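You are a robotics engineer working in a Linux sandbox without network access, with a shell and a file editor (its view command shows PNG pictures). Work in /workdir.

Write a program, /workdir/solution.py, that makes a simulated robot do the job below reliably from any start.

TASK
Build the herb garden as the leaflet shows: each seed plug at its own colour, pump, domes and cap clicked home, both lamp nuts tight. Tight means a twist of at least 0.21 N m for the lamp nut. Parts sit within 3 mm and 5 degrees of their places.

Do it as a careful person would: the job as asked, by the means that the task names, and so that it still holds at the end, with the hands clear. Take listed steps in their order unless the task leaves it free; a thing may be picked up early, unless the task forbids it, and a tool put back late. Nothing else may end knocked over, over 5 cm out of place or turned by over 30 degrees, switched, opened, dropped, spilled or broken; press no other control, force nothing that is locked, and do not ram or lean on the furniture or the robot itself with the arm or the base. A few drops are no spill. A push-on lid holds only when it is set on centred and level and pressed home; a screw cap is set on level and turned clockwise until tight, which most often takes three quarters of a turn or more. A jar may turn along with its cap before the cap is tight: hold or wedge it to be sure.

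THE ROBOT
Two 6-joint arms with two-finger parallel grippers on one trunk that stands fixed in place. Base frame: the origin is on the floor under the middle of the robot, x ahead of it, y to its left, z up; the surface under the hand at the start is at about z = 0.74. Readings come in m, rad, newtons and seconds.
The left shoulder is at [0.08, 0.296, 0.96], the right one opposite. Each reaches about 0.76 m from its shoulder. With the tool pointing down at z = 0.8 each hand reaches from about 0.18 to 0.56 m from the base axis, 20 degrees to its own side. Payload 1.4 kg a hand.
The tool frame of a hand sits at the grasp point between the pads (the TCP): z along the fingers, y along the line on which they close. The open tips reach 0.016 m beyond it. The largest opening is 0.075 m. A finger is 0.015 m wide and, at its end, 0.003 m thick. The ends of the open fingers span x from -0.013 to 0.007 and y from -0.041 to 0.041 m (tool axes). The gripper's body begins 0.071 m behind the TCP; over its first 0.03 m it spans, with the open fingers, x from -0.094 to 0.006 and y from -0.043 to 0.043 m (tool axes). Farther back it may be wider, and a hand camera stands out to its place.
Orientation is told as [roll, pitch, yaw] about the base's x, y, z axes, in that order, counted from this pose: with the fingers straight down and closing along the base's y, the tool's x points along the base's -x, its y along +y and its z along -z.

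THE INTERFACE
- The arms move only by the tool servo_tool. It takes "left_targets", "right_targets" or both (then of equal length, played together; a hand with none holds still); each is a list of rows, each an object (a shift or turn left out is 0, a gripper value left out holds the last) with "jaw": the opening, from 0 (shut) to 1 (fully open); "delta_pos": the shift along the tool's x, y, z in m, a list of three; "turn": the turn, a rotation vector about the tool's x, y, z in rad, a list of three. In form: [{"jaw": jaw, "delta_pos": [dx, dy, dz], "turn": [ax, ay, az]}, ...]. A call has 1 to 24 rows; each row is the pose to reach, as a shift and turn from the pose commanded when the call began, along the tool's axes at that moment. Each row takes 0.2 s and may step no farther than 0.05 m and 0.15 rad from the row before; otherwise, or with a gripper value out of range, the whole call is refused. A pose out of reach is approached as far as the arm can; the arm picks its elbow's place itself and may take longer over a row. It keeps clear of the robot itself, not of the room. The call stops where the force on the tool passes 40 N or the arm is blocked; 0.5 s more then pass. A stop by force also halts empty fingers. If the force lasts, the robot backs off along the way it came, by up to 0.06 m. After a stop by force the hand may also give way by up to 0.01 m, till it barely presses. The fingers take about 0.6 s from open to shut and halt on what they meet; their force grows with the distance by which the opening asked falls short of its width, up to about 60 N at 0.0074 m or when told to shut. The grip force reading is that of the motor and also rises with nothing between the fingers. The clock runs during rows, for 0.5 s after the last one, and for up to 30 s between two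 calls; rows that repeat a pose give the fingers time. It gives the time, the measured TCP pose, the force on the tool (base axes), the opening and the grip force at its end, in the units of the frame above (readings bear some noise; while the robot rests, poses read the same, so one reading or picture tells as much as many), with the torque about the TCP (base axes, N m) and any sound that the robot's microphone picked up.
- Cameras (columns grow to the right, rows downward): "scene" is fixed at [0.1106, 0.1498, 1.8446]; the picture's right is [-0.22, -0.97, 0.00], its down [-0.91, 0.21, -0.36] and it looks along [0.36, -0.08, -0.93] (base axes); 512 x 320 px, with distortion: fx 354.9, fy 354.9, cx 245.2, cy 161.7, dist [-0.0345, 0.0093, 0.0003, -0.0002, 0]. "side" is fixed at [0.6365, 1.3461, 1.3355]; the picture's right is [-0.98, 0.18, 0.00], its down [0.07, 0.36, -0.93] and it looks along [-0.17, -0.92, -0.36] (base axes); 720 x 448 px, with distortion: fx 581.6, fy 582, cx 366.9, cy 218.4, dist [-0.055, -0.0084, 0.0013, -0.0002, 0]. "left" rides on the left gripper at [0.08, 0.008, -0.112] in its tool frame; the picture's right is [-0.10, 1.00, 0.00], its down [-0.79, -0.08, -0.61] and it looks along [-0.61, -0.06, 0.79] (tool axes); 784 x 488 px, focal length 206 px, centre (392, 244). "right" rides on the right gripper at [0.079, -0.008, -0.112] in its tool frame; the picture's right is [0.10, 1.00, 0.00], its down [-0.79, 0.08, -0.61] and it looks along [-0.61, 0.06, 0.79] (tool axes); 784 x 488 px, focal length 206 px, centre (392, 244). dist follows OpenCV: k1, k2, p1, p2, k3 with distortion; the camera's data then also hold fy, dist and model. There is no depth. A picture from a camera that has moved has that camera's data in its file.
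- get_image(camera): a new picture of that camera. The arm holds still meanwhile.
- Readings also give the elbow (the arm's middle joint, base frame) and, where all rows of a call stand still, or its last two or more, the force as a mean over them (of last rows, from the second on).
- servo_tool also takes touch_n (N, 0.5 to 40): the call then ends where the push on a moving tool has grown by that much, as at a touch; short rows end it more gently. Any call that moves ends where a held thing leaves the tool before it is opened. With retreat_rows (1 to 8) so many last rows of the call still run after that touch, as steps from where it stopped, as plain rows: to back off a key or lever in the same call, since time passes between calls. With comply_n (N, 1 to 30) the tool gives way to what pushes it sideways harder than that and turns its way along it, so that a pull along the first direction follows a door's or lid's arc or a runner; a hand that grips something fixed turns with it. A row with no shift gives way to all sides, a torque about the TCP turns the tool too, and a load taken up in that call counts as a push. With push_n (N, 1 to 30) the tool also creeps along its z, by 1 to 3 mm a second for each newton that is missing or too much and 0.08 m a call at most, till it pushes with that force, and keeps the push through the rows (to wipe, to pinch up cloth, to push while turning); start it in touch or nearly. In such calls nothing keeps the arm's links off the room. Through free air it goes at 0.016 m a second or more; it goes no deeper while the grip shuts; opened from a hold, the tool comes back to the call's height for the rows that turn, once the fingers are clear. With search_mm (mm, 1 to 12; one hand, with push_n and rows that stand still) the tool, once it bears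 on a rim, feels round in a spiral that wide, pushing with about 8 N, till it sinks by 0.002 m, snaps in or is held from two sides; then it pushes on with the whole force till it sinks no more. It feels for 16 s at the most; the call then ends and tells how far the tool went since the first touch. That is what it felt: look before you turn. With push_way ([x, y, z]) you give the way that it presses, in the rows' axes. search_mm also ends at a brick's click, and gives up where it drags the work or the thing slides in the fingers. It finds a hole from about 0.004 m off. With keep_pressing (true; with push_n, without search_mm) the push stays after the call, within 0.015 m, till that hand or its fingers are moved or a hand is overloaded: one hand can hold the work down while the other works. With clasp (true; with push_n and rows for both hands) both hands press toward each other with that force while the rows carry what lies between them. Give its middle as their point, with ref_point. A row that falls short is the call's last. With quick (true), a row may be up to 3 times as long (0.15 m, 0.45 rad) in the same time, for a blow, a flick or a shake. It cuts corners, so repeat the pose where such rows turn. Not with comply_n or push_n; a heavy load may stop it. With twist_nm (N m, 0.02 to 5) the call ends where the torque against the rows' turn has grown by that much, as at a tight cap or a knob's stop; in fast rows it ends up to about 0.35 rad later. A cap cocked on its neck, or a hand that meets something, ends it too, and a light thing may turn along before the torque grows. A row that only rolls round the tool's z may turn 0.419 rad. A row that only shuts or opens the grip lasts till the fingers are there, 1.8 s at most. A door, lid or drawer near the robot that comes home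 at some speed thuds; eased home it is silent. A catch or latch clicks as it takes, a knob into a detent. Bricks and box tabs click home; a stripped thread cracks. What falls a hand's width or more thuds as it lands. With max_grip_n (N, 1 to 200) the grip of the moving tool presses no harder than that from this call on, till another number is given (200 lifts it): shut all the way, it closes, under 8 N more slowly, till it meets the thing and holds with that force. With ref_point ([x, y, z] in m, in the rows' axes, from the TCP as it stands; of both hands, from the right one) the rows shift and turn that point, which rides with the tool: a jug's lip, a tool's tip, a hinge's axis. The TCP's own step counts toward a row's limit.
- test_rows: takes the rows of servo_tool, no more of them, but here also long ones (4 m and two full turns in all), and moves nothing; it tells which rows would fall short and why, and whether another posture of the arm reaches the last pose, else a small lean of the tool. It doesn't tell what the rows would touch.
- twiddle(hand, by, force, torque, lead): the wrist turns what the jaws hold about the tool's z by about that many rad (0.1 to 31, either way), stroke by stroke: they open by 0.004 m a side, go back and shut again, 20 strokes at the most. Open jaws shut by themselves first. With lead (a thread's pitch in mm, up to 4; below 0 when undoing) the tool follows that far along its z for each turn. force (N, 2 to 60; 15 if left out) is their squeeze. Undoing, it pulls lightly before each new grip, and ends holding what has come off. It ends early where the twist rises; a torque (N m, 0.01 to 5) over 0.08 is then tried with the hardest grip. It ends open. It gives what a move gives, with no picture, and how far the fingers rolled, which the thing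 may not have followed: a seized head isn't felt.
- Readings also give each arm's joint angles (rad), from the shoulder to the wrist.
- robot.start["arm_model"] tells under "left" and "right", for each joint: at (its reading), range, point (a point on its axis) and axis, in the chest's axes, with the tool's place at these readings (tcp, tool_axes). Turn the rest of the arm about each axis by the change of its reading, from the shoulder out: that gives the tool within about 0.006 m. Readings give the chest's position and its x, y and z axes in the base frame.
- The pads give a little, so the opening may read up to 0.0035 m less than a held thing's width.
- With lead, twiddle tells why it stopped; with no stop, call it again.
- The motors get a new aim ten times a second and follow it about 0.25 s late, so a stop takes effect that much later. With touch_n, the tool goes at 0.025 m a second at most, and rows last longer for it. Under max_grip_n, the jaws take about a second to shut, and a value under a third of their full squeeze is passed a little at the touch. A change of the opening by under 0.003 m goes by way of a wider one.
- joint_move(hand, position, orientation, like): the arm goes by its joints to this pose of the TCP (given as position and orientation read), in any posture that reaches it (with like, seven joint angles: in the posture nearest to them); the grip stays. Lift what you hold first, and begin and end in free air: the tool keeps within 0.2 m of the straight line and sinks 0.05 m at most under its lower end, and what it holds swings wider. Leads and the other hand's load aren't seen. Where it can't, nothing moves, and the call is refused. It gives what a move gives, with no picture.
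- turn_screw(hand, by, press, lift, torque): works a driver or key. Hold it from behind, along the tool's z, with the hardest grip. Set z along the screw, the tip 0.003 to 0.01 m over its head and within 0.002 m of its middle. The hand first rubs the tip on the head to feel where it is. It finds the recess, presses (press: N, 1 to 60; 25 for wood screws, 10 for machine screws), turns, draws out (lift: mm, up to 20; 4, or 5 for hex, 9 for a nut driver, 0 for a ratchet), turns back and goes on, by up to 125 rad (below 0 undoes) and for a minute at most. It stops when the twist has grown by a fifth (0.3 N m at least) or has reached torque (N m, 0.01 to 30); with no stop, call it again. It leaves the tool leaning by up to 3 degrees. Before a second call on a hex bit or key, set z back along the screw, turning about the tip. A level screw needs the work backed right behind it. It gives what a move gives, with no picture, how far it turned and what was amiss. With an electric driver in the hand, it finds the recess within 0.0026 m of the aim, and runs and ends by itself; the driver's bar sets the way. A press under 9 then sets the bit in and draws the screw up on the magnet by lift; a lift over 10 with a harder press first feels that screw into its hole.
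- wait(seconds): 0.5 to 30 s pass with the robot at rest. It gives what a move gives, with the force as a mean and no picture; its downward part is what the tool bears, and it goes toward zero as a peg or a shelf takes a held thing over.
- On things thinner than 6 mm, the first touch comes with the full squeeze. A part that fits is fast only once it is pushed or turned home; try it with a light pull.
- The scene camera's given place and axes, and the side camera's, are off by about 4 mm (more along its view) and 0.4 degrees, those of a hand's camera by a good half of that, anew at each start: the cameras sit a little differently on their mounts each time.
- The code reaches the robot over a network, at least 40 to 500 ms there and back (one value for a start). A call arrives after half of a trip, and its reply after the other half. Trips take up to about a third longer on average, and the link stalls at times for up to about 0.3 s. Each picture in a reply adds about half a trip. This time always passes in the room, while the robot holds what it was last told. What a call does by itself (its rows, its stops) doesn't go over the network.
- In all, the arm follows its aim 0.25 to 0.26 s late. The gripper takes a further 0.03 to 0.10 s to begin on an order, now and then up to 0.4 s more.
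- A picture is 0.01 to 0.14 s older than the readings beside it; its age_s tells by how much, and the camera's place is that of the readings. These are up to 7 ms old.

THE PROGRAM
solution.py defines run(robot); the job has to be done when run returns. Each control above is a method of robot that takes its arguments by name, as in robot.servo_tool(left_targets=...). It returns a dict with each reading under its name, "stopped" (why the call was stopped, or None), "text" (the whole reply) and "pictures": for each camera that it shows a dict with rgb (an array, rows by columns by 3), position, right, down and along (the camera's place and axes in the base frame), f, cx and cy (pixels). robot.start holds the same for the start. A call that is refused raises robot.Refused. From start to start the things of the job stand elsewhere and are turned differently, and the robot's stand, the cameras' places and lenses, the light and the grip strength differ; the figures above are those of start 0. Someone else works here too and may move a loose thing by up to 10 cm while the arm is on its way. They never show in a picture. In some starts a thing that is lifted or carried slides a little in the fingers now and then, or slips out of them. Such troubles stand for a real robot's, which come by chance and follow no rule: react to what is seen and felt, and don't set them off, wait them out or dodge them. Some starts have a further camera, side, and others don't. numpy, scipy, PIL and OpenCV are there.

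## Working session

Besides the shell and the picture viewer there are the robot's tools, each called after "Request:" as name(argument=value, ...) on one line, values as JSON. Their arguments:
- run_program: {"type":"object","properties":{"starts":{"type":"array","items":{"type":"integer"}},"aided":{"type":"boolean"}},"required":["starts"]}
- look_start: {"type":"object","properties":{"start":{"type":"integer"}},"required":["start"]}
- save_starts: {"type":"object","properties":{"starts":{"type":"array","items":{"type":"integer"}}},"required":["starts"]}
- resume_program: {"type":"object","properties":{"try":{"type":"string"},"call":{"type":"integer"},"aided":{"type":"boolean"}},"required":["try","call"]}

Start 0 reads:
time_s: 0.0
left_position: [0.316, 0.2372, 0.9785]
left_orientation: [0.0, 0.0, -0.007]
left_contact_force: [0.1, 0.3, -0.1]
left_wrist_torque: [0.01, -0.04, -0.02]
left_width: 0.0749
left_gripper_force: 0.1
left_joint angles: [0.206, 0.129, 0.0, 1.693, 1.319, 1.571, 0.201]
left_elbow: [0.1114, 0.2907, 1.2232]
right_position: [0.2873, -0.4268, 0.9768]
right_orientation: [-0.002, 0.017, -0.012]
right_contact_force: [-1.0, 0.3, 0.2]
right_wrist_torque: [0.03, 0.01, -0.02]
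right_width: 0.075
right_gripper_force: 0.0
right_joint angles: [-0.435, 0.119, 0.0, 1.716, 1.323, 1.58, -0.422]
right_elbow: [0.1056, -0.3206, 1.2241]
chest position: [0.0, -0.0001, 0.96]
chest axes: [[1.0, 0.0, 0.0], [0.0, 1.0, 0.0], [0.0, 0.0, 1.0]]
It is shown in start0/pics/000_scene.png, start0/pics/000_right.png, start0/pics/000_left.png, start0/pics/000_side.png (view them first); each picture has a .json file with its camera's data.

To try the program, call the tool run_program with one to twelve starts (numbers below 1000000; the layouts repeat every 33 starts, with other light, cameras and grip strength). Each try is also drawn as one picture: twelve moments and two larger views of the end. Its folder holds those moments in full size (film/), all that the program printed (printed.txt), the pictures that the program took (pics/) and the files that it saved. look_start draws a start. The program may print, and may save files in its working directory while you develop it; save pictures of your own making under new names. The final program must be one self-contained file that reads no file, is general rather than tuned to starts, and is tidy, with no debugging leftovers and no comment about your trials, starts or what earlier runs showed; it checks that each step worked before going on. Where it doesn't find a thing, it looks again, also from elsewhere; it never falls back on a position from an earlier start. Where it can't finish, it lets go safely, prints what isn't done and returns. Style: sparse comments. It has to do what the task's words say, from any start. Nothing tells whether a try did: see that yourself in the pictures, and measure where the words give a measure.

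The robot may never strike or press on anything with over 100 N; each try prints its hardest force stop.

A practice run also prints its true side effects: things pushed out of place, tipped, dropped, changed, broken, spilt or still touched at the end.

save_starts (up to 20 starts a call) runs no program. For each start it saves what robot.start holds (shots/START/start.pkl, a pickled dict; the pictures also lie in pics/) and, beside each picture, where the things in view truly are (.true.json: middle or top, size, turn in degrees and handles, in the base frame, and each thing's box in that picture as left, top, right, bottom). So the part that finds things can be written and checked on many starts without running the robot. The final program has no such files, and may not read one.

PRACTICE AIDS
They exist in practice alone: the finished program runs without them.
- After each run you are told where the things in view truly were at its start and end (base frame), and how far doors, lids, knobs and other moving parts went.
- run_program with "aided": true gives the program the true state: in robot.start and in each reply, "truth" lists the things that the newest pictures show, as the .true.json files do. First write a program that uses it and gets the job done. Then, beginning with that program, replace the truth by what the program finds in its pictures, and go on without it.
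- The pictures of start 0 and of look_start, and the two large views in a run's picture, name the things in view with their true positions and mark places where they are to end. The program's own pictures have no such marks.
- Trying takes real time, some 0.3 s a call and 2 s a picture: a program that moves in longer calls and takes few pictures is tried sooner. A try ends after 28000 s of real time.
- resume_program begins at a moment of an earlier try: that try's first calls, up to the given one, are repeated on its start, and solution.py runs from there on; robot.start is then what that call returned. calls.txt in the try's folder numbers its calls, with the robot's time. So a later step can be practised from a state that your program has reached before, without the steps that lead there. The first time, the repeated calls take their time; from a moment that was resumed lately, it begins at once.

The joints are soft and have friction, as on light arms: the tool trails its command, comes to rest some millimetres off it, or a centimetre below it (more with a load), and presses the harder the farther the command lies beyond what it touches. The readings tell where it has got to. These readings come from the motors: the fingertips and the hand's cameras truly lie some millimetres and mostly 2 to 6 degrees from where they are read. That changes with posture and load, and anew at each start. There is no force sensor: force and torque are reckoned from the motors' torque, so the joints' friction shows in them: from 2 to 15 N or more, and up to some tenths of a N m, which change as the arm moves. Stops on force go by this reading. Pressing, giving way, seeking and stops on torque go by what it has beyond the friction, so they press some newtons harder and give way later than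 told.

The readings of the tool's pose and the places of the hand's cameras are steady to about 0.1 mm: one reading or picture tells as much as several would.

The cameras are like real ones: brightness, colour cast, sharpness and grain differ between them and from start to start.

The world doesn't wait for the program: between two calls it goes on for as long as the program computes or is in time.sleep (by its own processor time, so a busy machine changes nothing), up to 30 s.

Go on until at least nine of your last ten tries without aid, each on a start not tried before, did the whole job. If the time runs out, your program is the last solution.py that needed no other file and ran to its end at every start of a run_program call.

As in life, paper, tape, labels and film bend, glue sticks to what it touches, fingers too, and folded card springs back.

```bash
cd /workdir; ls -laR . | head -60; nproc; free -g; python3 -c "import cv2, numpy, scipy; print(cv2.__version__, numpy.__version__, scipy.__version__)"; python3 --version; pip list 2>/dev/null
```

```text
.:
total 16
drwxr-xr-x  4 agent agent 4096 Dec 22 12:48 .
drwxr-xr-x 22 root  root  4096 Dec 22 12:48 ..
drwxr-xr-x  2 agent agent 4096 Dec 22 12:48 pics
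drwxr-xr-x  3 agent agent 4096 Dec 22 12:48 start0

./pics:
total 8
drwxr-xr-x 2 agent agent 4096 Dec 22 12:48 .
drwxr-xr-x 4 agent agent 4096 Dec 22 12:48 ..

./start0:
total 12
drwxr-xr-x 3 agent agent 4096 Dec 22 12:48 .
drwxr-xr-x 4 agent agent 4096 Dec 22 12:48 ..
drwxr-xr-x 2 agent agent 4096 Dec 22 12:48 pics

./start0/pics:
total 1668
drwxr-xr-x 2 agent agent   4096 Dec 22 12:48 .
drwxr-xr-x 3 agent agent   4096 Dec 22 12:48 ..
-rw-r--r-- 1 agent agent    200 Jan  1  1970 000_left.json
-rw-r--r-- 1 agent agent 485688 Jan  1  1970 000_left.png
-rw-r--r-- 1 agent agent    200 Jan  1  1970 000_right.json
-rw-r--r-- 1 agent agent 493843 Jan  1  1970 000_right.png
-rw-r--r-- 1 agent agent    275 Jan  1  1970 000_scene.json
-rw-r--r-- 1 agent agent 245703 Jan  1  1970 000_scene.png
-rw-r--r-- 1 agent agent    277 Jan  1  1970 000_side.json
-rw-r--r-- 1 agent agent 450780 Jan  1  1970 000_side.png
2
               total        used        free      shared  buff/cache   available
Mem:               3           0           3           0           0           3
Swap:              0           0           0
4.12.0 2.3.5 1.16.1
Python 3.13.15
```

View /workdir/start0/pics/000_scene.png

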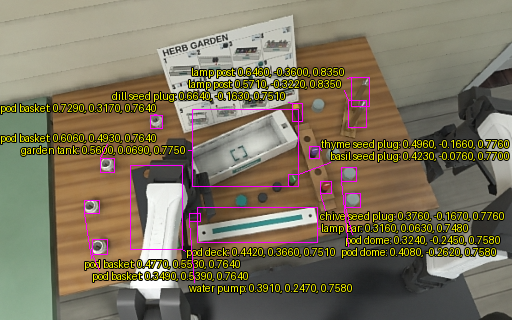

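View /workdir/start0/pics/000_right.png

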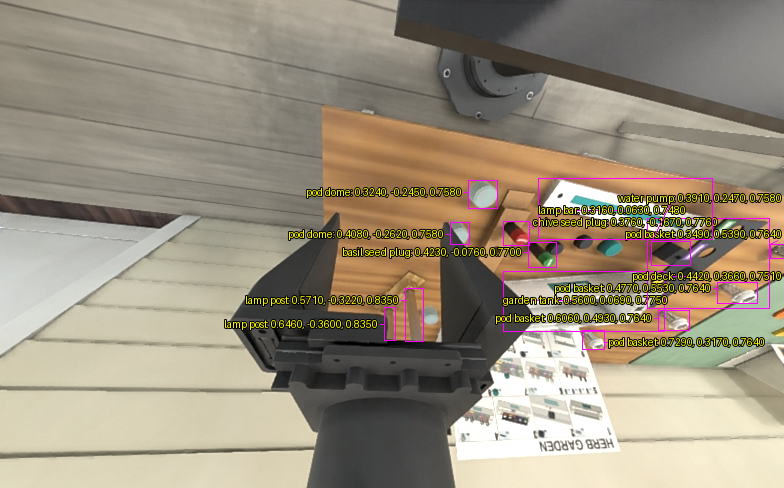

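View /workdir/start0/pics/000_left.png

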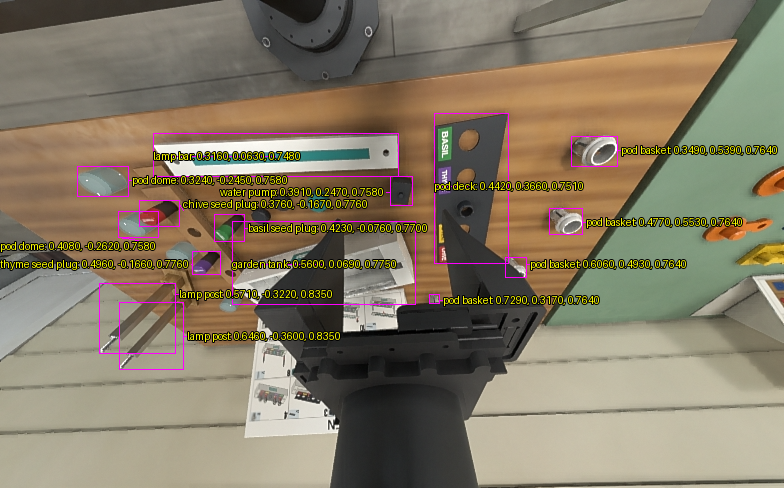

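View /workdir/start0/pics/000_side.png

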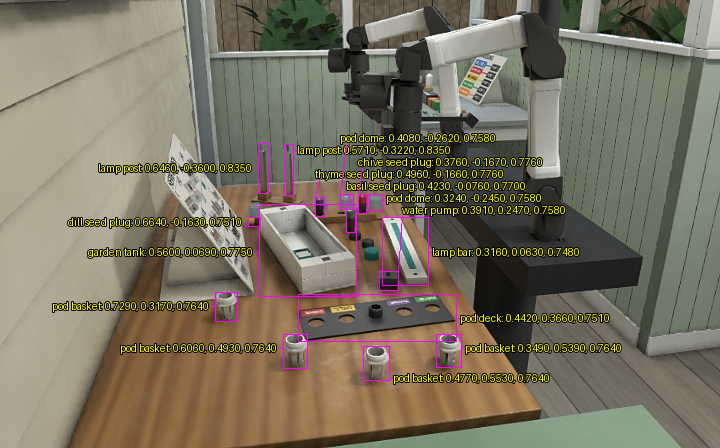

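Request:
save_starts(starts=[0,1,2,3,4,5,6,7,8,9,10,11,12,13,14,15,16,17,18,19])

```text
shots/0: start.pkl, pics/000_scene.true.json, pics/000_right.true.json, pics/000_left.true.json, pics/000_side.true.json
shots/1: start.pkl, pics/000_scene.true.json, pics/000_right.true.json, pics/000_left.true.json, pics/000_side.true.json
shots/2: start.pkl, pics/000_scene.true.json, pics/000_right.true.json, pics/000_left.true.json, pics/000_side.true.json
shots/3: start.pkl, pics/000_scene.true.json, pics/000_right.true.json, pics/000_left.true.json, pics/000_side.true.json
shots/4: start.pkl, pics/000_scene.true.json, pics/000_right.true.json, pics/000_left.true.json, pics/000_side.true.json
shots/5: start.pkl, pics/000_scene.true.json, pics/000_right.true.json, pics/000_left.true.json, pics/000_side.true.json
shots/6: start.pkl, pics/000_scene.true.json, pics/000_right.true.json, pics/000_left.true.json, pics/000_side.true.json
shots/7: start.pkl, pics/000_scene.true.json, pics/000_right.true.json, pics/000_left.true.json, pics/000_side.true.json
shots/8: start.pkl, pics/000_scene.true.json, pics/000_right.true.json, pics/000_left.true.json, pics/000_side.true.json
shots/9: start.pkl, pics/000_scene.true.json, pics/000_right.true.json, pics/000_left.true.json, pics/000_side.true.json
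shots/10: start.pkl, pics/000_scene.true.json, pics/000_right.true.json, pics/000_left.true.json, pics/000_side.true.json
shots/11: start.pkl, pics/000_scene.true.json, pics/000_right.true.json, pics/000_left.true.json, pics/000_side.true.json
shots/12: start.pkl, pics/000_scene.true.json, pics/000_right.true.json, pics/000_left.true.json, pics/000_side.true.json
shots/13: start.pkl, pics/000_scene.true.json, pics/000_right.true.json, pics/000_left.true.json, pics/000_side.true.json
shots/14: start.pkl, pics/000_scene.true.json, pics/000_right.true.json, pics/000_left.true.json, pics/000_side.true.json
shots/15: start.pkl, pics/000_scene.true.json, pics/000_right.true.json, pics/000_left.true.json, pics/000_side.true.json
shots/16: start.pkl, pics/000_scene.true.json, pics/000_right.true.json, pics/000_left.true.json, pics/000_side.true.json
shots/17: start.pkl, pics/000_scene.true.json, pics/000_right.true.json, pics/000_left.true.json, pics/000_side.true.json
shots/18: start.pkl, pics/000_scene.true.json, pics/000_right.true.json, pics/000_left.true.json, pics/000_side.true.json
shots/19: start.pkl, pics/000_scene.true.json, pics/000_right.true.json, pics/000_left.true.json, pics/000_side.true.json
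```

```bash
cd /workdir; cat start0/pics/*.json; ls -R shots | head -40; ls pics | head
```

```text
{"position": [0.2379, 0.2463, 1.0904], "right": [0.1044, 0.9946, -0.0015], "down": [0.7862, -0.0816, 0.6125], "along": [0.6091, -0.0651, -0.7904], "f": 206.5, "cx": 392.0, "cy": 244.0, "age_s": 0.049}{"position": [0.2088, -0.4347, 1.0909], "right": [-0.0849, 0.9964, -0.0005], "down": [0.7985, 0.0684, 0.5982], "along": [0.5961, 0.0503, -0.8014], "f": 206.5, "cx": 392.0, "cy": 244.0, "age_s": 0.047}{"position": [0.1106, 0.1498, 1.8446], "right": [-0.2222, -0.975, 0.0], "down": [-0.908, 0.207, -0.3642], "along": [0.3551, -0.0809, -0.9313], "f": 354.9, "cx": 245.2, "cy": 161.7, "fy": 354.9, "dist": [-0.0345, 0.0093, 0.0003, -0.0002, 0], "model": "radial", "age_s": 0.053}{"position": [0.6365, 1.3461, 1.3355], "right": [-0.9833, 0.1821, 0.0], "down": [0.0664, 0.3584, -0.9312], "along": [-0.1696, -0.9156, -0.3645], "f": 581.6, "cx": 366.9, "cy": 218.4, "fy": 582.0, "dist": [-0.055, -0.0084, 0.0013, -0.0002, 0], "model": "radial", "age_s": 0.048}shots:
0
1
10
11
12
13
14
15
16
17
18
19
2
3
4
5
6
7
8
9

shots/0:
pics
start.pkl

shots/0/pics:
000_left.json
000_left.png
000_left.true.json
000_right.json
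000_right.png
000_right.true.json
000_scene.json
000_scene.png
000_scene.true.json
000_side.json
000_side.png
000_side.true.json
```

```bash
cd /workdir; cat shots/0/pics/000_scene.true.json; echo; echo; cat shots/0/pics/000_left.true.json; echo; python3 -c "
import pickle
d=pickle.load(open('shots/0/start.pkl','rb'))
for k,v in d.items():
    if k=='pictures':
        for c,p in v.items(): print(c,{a:(b if a!='rgb' else b.shape) for a,b in p.items()})
    else: print(k, v)
"
```

```text
{"time_s": 0.0, "things": [{"name": "garden tank", "centre": [0.56, 0.069, 0.775], "size": [0.368, 0.12, 0.07], "yaw": -77.0, "tilt": 0, "foot_top_z": [0.74, 0.81], "box": [192, 109, 298, 186]}, {"name": "pod deck", "centre": [0.442, 0.366, 0.751], "size": [0.292, 0.106, 0.023], "yaw": 3.0, "tilt": 0, "foot_top_z": [0.74, 0.763], "box": [130, 165, 182, 249]}, {"name": "pod basket", "centre": [0.606, 0.493, 0.764], "size": [0.042, 0.04, 0.049], "yaw": 143.0, "tilt": 0, "foot_top_z": [0.74, 0.789], "box": [100, 158, 114, 172]}, {"name": "basil seed plug", "centre": [0.423, -0.076, 0.77], "size": [0.024, 0.024, 0.06], "yaw": 12.0, "tilt": 0, "foot_top_z": [0.74, 0.8], "box": [288, 174, 298, 186]}, {"name": "pod basket", "centre": [0.477, 0.553, 0.764], "size": [0.042, 0.04, 0.049], "yaw": 85.0, "tilt": 0, "foot_top_z": [0.74, 0.789], "box": [84, 200, 99, 213]}, {"name": "thyme seed plug", "centre": [0.496, -0.166, 0.776], "size": [0.024, 0.024, 0.06], "yaw": -90.0, "tilt": 0, "foot_top_z": [0.746, 0.806], "box": [309, 146, 319, 158]}, {"name": "pod basket", "centre": [0.729, 0.317, 0.764], "size": [0.042, 0.04, 0.049], "yaw": -17.0, "tilt": 0, "foot_top_z": [0.74, 0.789], "box": [150, 115, 162, 128]}, {"name": "dill seed plug", "centre": [0.664, -0.163, 0.751], "size": [0.024, 0.024, 0.06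], "yaw": 77.0, "tilt": 86, "foot_top_z": [0.734, 0.768], "box": [292, 103, 302, 121]}, {"name": "pod basket", "centre": [0.349, 0.539, 0.764], "size": [0.042, 0.04, 0.049], "yaw": 40.0, "tilt": 0, "foot_top_z": [0.74, 0.789], "box": [92, 239, 107, 254]}, {"name": "chive seed plug", "centre": [0.376, -0.167, 0.776], "size": [0.024, 0.024, 0.06], "yaw": -90.0, "tilt": 0, "foot_top_z": [0.746, 0.806], "box": [320, 181, 331, 193]}, {"name": "lamp bar", "centre": [0.316, 0.063, 0.748], "size": [0.368, 0.048, 0.016], "yaw": -94.0, "tilt": 0, "foot_top_z": [0.74, 0.756], "box": [197, 207, 317, 242]}, {"name": "lamp post", "centre": [0.571, -0.322, 0.835], "size": [0.016, 0.016, 0.175], "yaw": -117.0, "tilt": 0, "foot_top_z": [0.748, 0.923], "box": [348, 100, 366, 127]}, {"name": "lamp post", "centre": [0.646, -0.36, 0.835], "size": [0.016, 0.016, 0.175], "yaw": -117.0, "tilt": 0, "foot_top_z": [0.748, 0.923], "box": [351, 77, 369, 106]}, {"name": "water pump", "centre": [0.391, 0.247, 0.758], "size": [0.04, 0.032, 0.036], "yaw": 167.0, "tilt": 0, "foot_top_z": [0.74, 0.776], "box": [189, 213, 200, 221]}, {"name": "pod dome", "centre": [0.324, -0.245, 0.758], "size": [0.04, 0.04, 0.037], "yaw": 64.0, "tilt": 0, "foot_top_z": [0.74, 0.777], "box": [345, 193, 360, 207]}, {"name": "pod dome", "centre": [0.408, -0.262, 0.758], "size": [0.04, 0.04, 0.037], "yaw": -93.0, "tilt": 0, "foot_top_z": [0.74, 0.777], "box": [341, 167, 356, 181]}]}

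{"time_s": 0.0, "things": [{"name": "garden tank", "centre": [0.56, 0.069, 0.775], "size": [0.368, 0.12, 0.07], "yaw": -77.0, "tilt": 0, "foot_top_z": [0.74, 0.81], "box": [232, 221, 415, 304]}, {"name": "pod deck", "centre": [0.442, 0.366, 0.751], "size": [0.292, 0.106, 0.023], "yaw": 3.0, "tilt": 0, "foot_top_z": [0.74, 0.763], "box": [434, 113, 508, 263]}, {"name": "pod basket", "centre": [0.606, 0.493, 0.764], "size": [0.042, 0.04, 0.049], "yaw": 143.0, "tilt": 0, "foot_top_z": [0.74, 0.789], "box": [505, 257, 526, 277]}, {"name": "basil seed plug", "centre": [0.423, -0.076, 0.77], "size": [0.024, 0.024, 0.06], "yaw": 12.0, "tilt": 0, "foot_top_z": [0.74, 0.8], "box": [214, 214, 244, 241]}, {"name": "pod basket", "centre": [0.477, 0.553, 0.764], "size": [0.042, 0.04, 0.049], "yaw": 85.0, "tilt": 0, "foot_top_z": [0.74, 0.789], "box": [549, 208, 582, 234]}, {"name": "thyme seed plug", "centre": [0.496, -0.166, 0.776], "size": [0.024, 0.024, 0.06], "yaw": -90.0, "tilt": 0, "foot_top_z": [0.746, 0.806], "box": [192, 251, 220, 274]}, {"name": "pod basket", "centre": [0.729, 0.317, 0.764], "size": [0.042, 0.04, 0.049], "yaw": -17.0, "tilt": 0, "foot_top_z": [0.74, 0.789], "box": [429, 294, 439, 303]}, {"name": "dill seed plug", "centre": [0.664, -0.163, 0.751], "size": [0.024, 0.024, 0.06], "yaw": 77.0, "tilt": 86, "foot_top_z": [0.734, 0.768]}, {"name": "pod basket", "centre": [0.349, 0.539, 0.764], "size": [0.042, 0.04, 0.049], "yaw": 40.0, "tilt": 0, "foot_top_z": [0.74, 0.789], "box": [571, 136, 617, 166]}, {"name": "chive seed plug", "centre": [0.376, -0.167, 0.776], "size": [0.024, 0.024, 0.06], "yaw": -90.0, "tilt": 0, "foot_top_z": [0.746, 0.806], "box": [139, 200, 179, 226]}, {"name": "lamp bar", "centre": [0.316, 0.063, 0.748], "size": [0.368, 0.048, 0.016], "yaw":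 -94.0, "tilt": 0, "foot_top_z": [0.74, 0.756], "box": [153, 133, 398, 176]}, {"name": "lamp post", "centre": [0.571, -0.322, 0.835], "size": [0.016, 0.016, 0.175], "yaw": -117.0, "tilt": 0, "foot_top_z": [0.748, 0.923], "box": [99, 283, 175, 353]}, {"name": "lamp post", "centre": [0.646, -0.36, 0.835], "size": [0.016, 0.016, 0.175], "yaw": -117.0, "tilt": 0, "foot_top_z": [0.748, 0.923], "box": [119, 302, 183, 369]}, {"name": "water pump", "centre": [0.391, 0.247, 0.758], "size": [0.04, 0.032, 0.036], "yaw": 167.0, "tilt": 0, "foot_top_z": [0.74, 0.776], "box": [390, 176, 412, 205]}, {"name": "pod dome", "centre": [0.324, -0.245, 0.758], "size": [0.04, 0.04, 0.037], "yaw": 64.0, "tilt": 0, "foot_top_z": [0.74, 0.777], "box": [77, 166, 128, 196]}, {"name": "pod dome", "centre": [0.408, -0.262, 0.758], "size": [0.04, 0.04, 0.037], "yaw": -93.0, "tilt": 0, "foot_top_z": [0.74, 0.777], "box": [118, 211, 158, 237]}]}
stopped None
text time_s: 0.0
left_position: [0.316, 0.2372, 0.9785]
left_orientation: [0.0, 0.0, -0.007]
left_contact_force: [0.1, 0.3, -0.1]
left_wrist_torque: [0.01, -0.04, -0.02]
left_width: 0.0749
left_gripper_force: 0.1
left_joint angles: [0.206, 0.129, 0.0, 1.693, 1.319, 1.571, 0.201]
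left_elbow: [0.1114, 0.2907, 1.2232]
right_position: [0.2873, -0.4268, 0.9768]
right_orientation: [-0.002, 0.017, -0.012]
right_contact_force: [-1.0, 0.3, 0.2]
right_wrist_torque: [0.03, 0.01, -0.02]
right_width: 0.075
right_gripper_force: 0.0
right_joint angles: [-0.435, 0.119, 0.0, 1.716, 1.323, 1.58, -0.422]
right_elbow: [0.1056, -0.3206, 1.2241]
chest position: [0.0, -0.0001, 0.96]
chest axes: [[1.0, 0.0, 0.0], [0.0, 1.0, 0.0], [0.0, 0.0, 1.0]]
time_s 0.0
left_position [0.316, 0.2372, 0.9785]
left_orientation [0.0, 0.0, -0.007]
left_contact_force [0.1, 0.3, -0.1]
left_wrist_torque [0.01, -0.04, -0.02]
left_width 0.0749
left_gripper_force 0.1
left_joint angles [0.206, 0.129, 0.0, 1.693, 1.319, 1.571, 0.201]
left_elbow [0.1114, 0.2907, 1.2232]
right_position [0.2873, -0.4268, 0.9768]
right_orientation [-0.002, 0.017, -0.012]
right_contact_force [-1.0, 0.3, 0.2]
right_wrist_torque [0.03, 0.01, -0.02]
right_width 0.075
right_gripper_force 0.0
right_joint angles [-0.435, 0.119, 0.0, 1.716, 1.323, 1.58, -0.422]
right_elbow [0.1056, -0.3206, 1.2241]
chest position [0.0, -0.0001, 0.96]
chest axes [[1.0, 0.0, 0.0], [0.0, 1.0, 0.0], [0.0, 0.0, 1.0]]
scene {'position': array([0.1106, 0.1498, 1.8446]), 'right': array([-0.2222, -0.975 ,  0.    ]), 'down': array([-0.908 ,  0.207 , -0.3642]), 'along': array([ 0.3551, -0.0809, -0.9313]), 'f': 354.9, 'cx': 245.2, 'cy': 161.7, 'fy': 354.9, 'dist': array([-0.0345,  0.0093,  0.0003, -0.0002,  0.    ]), 'model': 'radial', 'age_s': 0.053, 'rgb': (320, 512, 3)}
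right {'position': array([ 0.2088, -0.4347,  1.0909]), 'right': array([-8.490e-02,  9.964e-01, -5.000e-04]), 'down': array([0.7985, 0.0684, 0.5982]), 'along': array([ 0.5961,  0.0503, -0.8014]), 'f': 206.5, 'cx': 392.0, 'cy': 244.0, 'age_s': 0.047, 'rgb': (488, 784, 3)}
left {'position': array([0.2379, 0.2463, 1.0904]), 'right': array([ 0.1044,  0.9946, -0.0015]), 'down': array([ 0.7862, -0.0816,  0.6125]), 'along': array([ 0.6091, -0.0651, -0.7904]), 'f': 206.5, 'cx': 392.0, 'cy': 244.0, 'age_s': 0.049, 'rgb': (488, 784, 3)}
side {'position': array([0.6365, 1.3461, 1.3355]), 'right': array([-0.9833,  0.1821,  0.    ]), 'down': array([ 0.0664,  0.3584, -0.9312]), 'along': array([-0.1696, -0.9156, -0.3645]), 'f': 581.6, 'cx': 366.9, 'cy': 218.4, 'fy': 582.0, 'dist': array([-0.055 , -0.0084,  0.0013, -0.0002,  0.    ]), 'model': 'radial', 'age_s': 0.048, 'rgb': (448, 720, 3)}
arm_model {'left': {'at': [0.20682, 0.12985, 0.0, 1.69245, 1.31912, 1.57045, 0.20019], 'range': [[-2.58309, 3.01942], [-1.53589, 2.05949], [0.0, 0.0], [0.03491, 3.05433], [-1.53589, 1.53589], [0.03491, 3.10669], [-2.05949, 2.05949]], 'point': [[0.06, 0.3, -0.0409], [0.0796, 0.2959, 0.0], [0.0796, 0.2959, 0.0], [0.113, 0.2889, 0.2618], [0.3599, 0.2371, 0.2589], [0.3985, 0.229, 0.1849], [0.3599, 0.2371, 0.1496]], 'axis': [[0.0, 0.0, -1.0], [0.2053, 0.9787, 0.0], [0.0, 0.0, 0.0], [0.2053, 0.9787, 0.0], [0.2053, 0.9787, 0.0], [0.9787, -0.2053, 0.0001], [0.0, 0.0003, 1.0]], 'slides': [False, False, False, False, False, False, False], 'tcp': [0.3159, 0.2373, 0.0186], 'tool_axes': [[-1.0, 0.0066, 0.0], [0.0066, 1.0, -0.0003], [0.0, -0.0003, -1.0]]}, 'right': {'at': [-0.43511, 0.11903, 0.0, 1.71531, 1.32313, 1.579, -0.42254], 'range': [[-2.58309, 3.01942], [-1.53589, 2.05949], [0.0, 0.0], [0.03491, 3.05433],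 [-1.53589, 1.53589], [0.03491, 3.10669], [-2.05949, 2.05949]], 'point': [[0.06, -0.3, -0.0409], [0.0781, -0.3084, 0.0], [0.0781, -0.3084, 0.0], [0.1066, -0.3216, 0.2621], [0.3352, -0.4279, 0.2562], [0.37, -0.4441, 0.1816], [0.3335, -0.4274, 0.147]], 'axis': [[0.0, 0.0, 1.0], [0.4215, 0.9068, 0.0], [0.0, 0.0, 0.0], [0.4215, 0.9068, 0.0], [0.4215, 0.9068, 0.0], [-0.9067, 0.4214, 0.0158], [-0.0177, -0.0008, -0.9998]], 'slides': [False, False, False, False, False, False, False], 'tcp': [0.2872, -0.427, 0.0168], 'tool_axes': [[-0.9998, 0.0125, 0.0177], [0.0125, 0.9999, -0.001], [-0.0177, -0.0008, -0.9998]]}}
```

View /workdir/shots/0/pics/000_scene.png

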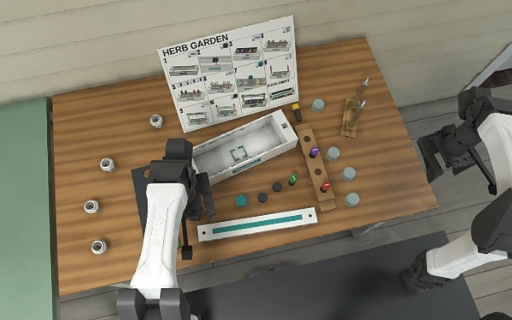

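```bash
cd /workdir; mkdir -p v; cat > mont.py <<'E'
import sys,cv2,numpy as np
def mont(files,out,cols=2,scale=1.0,crop=None):
    ims=[]
    for f in files:
        im=cv2.imread(f) if isinstance(f,str) else f
        if crop: im=im[crop[1]:crop[3],crop[0]:crop[2]]
        im=cv2.resize(im,None,fx=scale,fy=scale,interpolation=cv2.INTER_CUBIC if scale>1 else cv2.INTER_AREA)
        ims.append(im)
    h=max(i.shape[0] for i in ims);w=max(i.shape[1] for i in ims)
    rows=(len(ims)+cols-1)//cols
    M=np.zeros((rows*h,cols*w,3),np.uint8)
    for k,i in enumerate(ims):
        M[k//cols*h:k//cols*h+i.shape[0],k%cols*w:k%cols*w+i.shape[1]]=i
    cv2.imwrite(out,M)
E
python3 -c "
from mont import *
mont([f'shots/{i}/pics/000_scene.png' for i in range(1,10)],'v/a.png',3,1.25)
mont([f'shots/{i}/pics/000_scene.png' for i in range(10,19)],'v/b.png',3,1.25)
"
```

```text
(no output)
```

View /workdir/v/a.png

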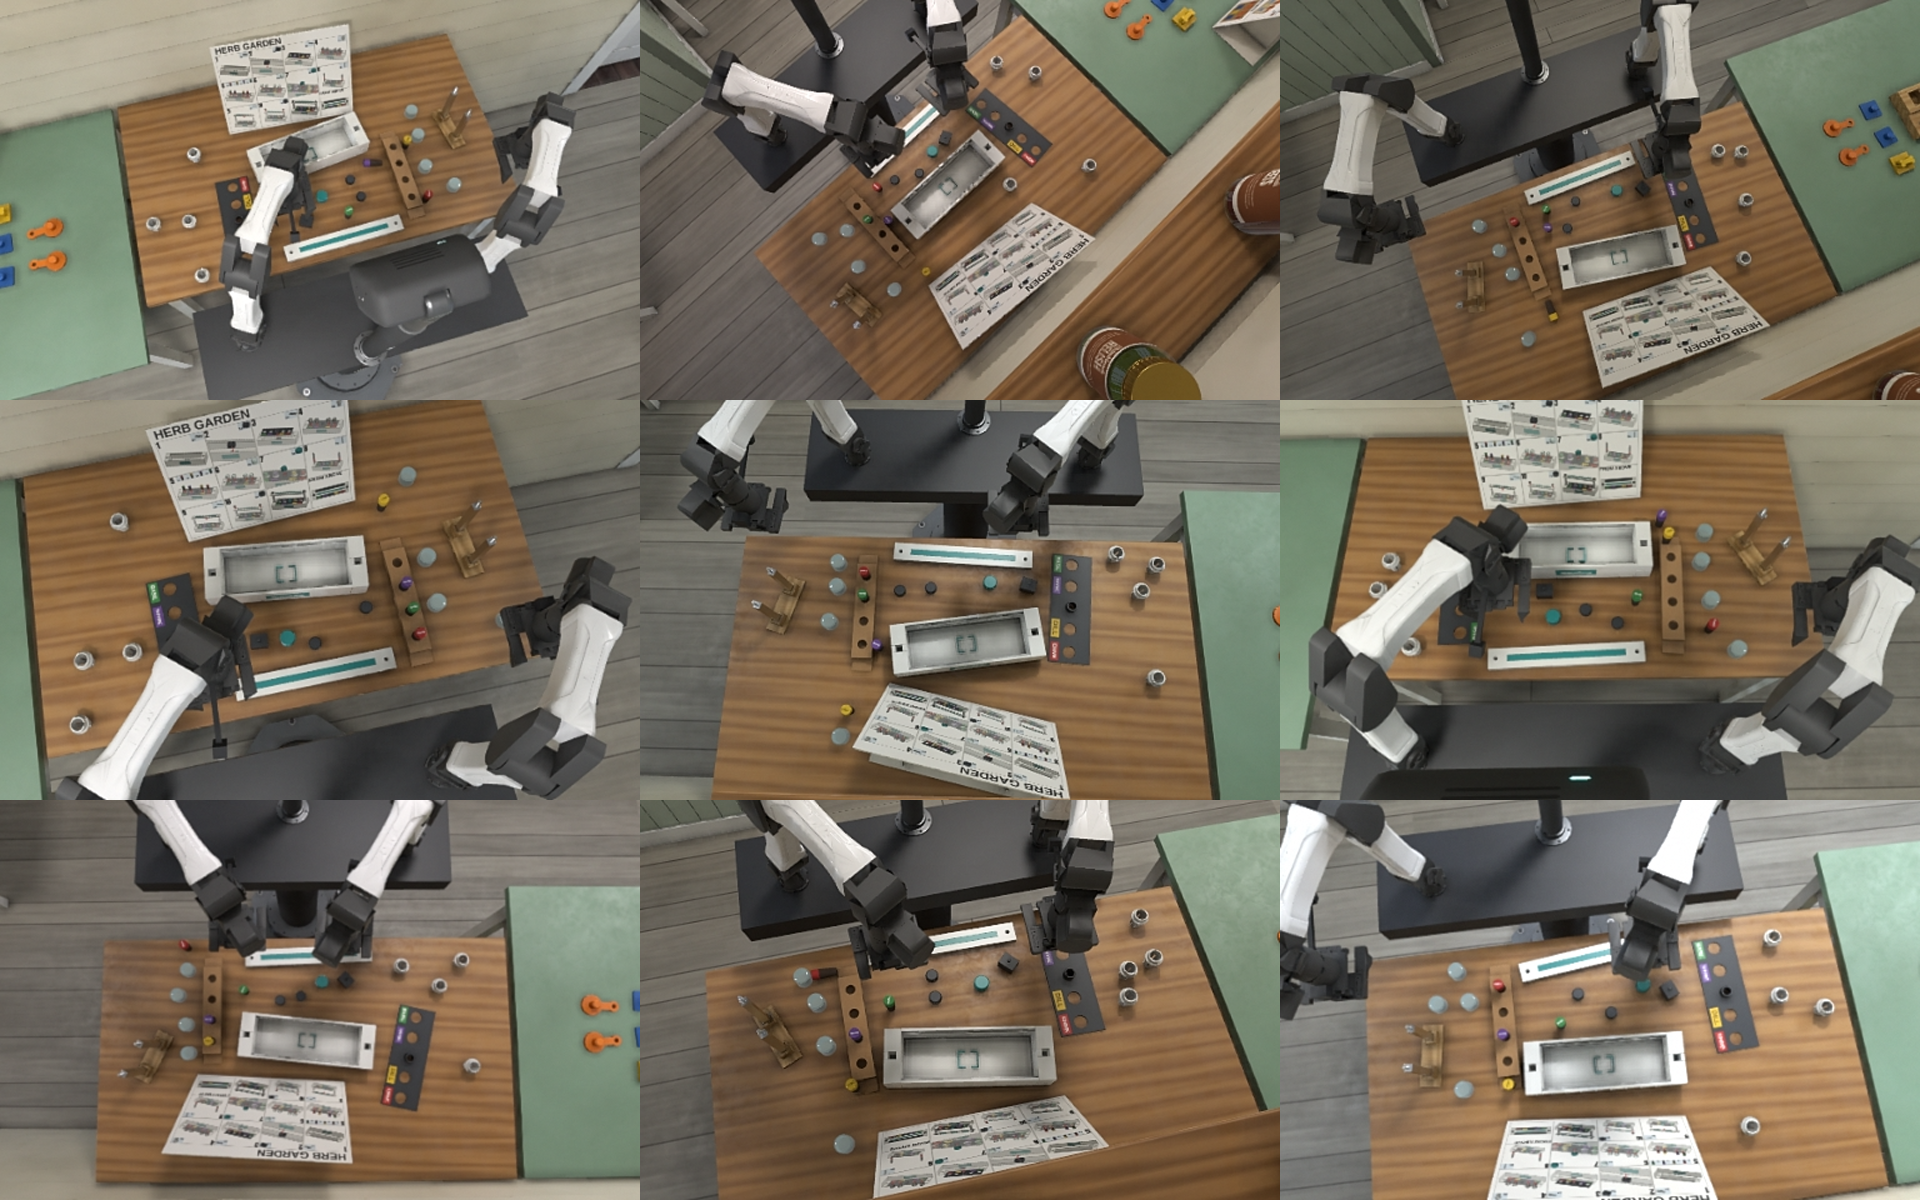

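View /workdir/v/b.png

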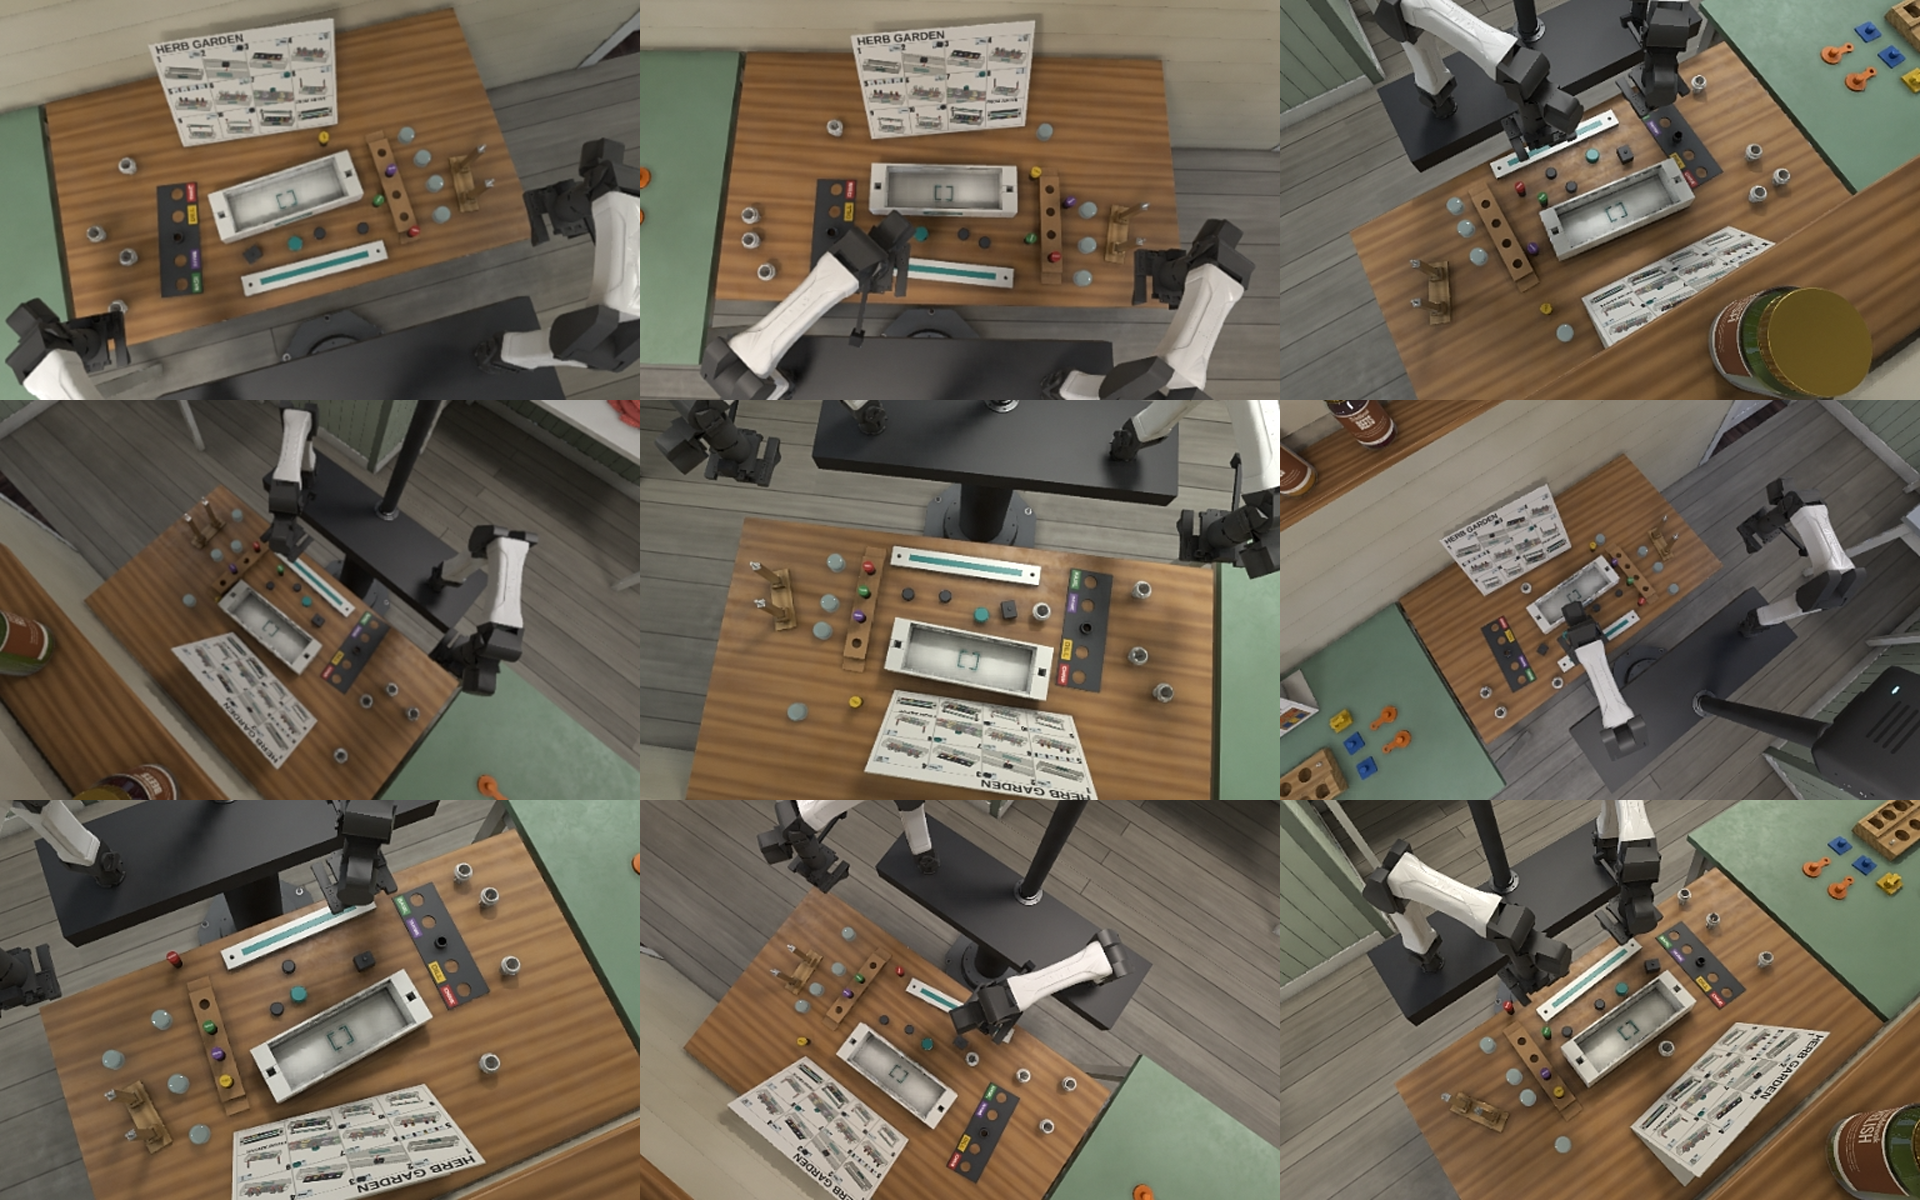

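Request:
save_starts(starts=[20,21,22,23,24,25,26,27,28,29,30,31,32,33,34,35])

```text
shots/20: start.pkl, pics/000_scene.true.json, pics/000_right.true.json, pics/000_left.true.json, pics/000_side.true.json
shots/21: start.pkl, pics/000_scene.true.json, pics/000_right.true.json, pics/000_left.true.json, pics/000_side.true.json
shots/22: start.pkl, pics/000_scene.true.json, pics/000_right.true.json, pics/000_left.true.json, pics/000_side.true.json
shots/23: start.pkl, pics/000_scene.true.json, pics/000_right.true.json, pics/000_left.true.json, pics/000_side.true.json
shots/24: start.pkl, pics/000_scene.true.json, pics/000_right.true.json, pics/000_left.true.json, pics/000_side.true.json
shots/25: start.pkl, pics/000_scene.true.json, pics/000_right.true.json, pics/000_left.true.json, pics/000_side.true.json
shots/26: start.pkl, pics/000_scene.true.json, pics/000_right.true.json, pics/000_left.true.json, pics/000_side.true.json
shots/27: start.pkl, pics/000_scene.true.json, pics/000_right.true.json, pics/000_left.true.json, pics/000_side.true.json
shots/28: start.pkl, pics/000_scene.true.json, pics/000_right.true.json, pics/000_left.true.json, pics/000_side.true.json
shots/29: start.pkl, pics/000_scene.true.json, pics/000_right.true.json, pics/000_left.true.json, pics/000_side.true.json
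shots/30: start.pkl, pics/000_scene.true.json, pics/000_right.true.json, pics/000_left.true.json, pics/000_side.true.json
shots/31: start.pkl, pics/000_scene.true.json, pics/000_right.true.json, pics/000_left.true.json, pics/000_side.true.json
shots/32: start.pkl, pics/000_scene.true.json, pics/000_right.true.json, pics/000_left.true.json, pics/000_side.true.json
shots/33: start.pkl, pics/000_scene.true.json, pics/000_right.true.json, pics/000_left.true.json, pics/000_side.true.json
shots/34: start.pkl, pics/000_scene.true.json, pics/000_right.true.json, pics/000_left.true.json, pics/000_side.true.json
shots/35: start.pkl, pics/000_scene.true.json, pics/000_right.true.json, pics/000_left.true.json, pics/000_side.true.json
```

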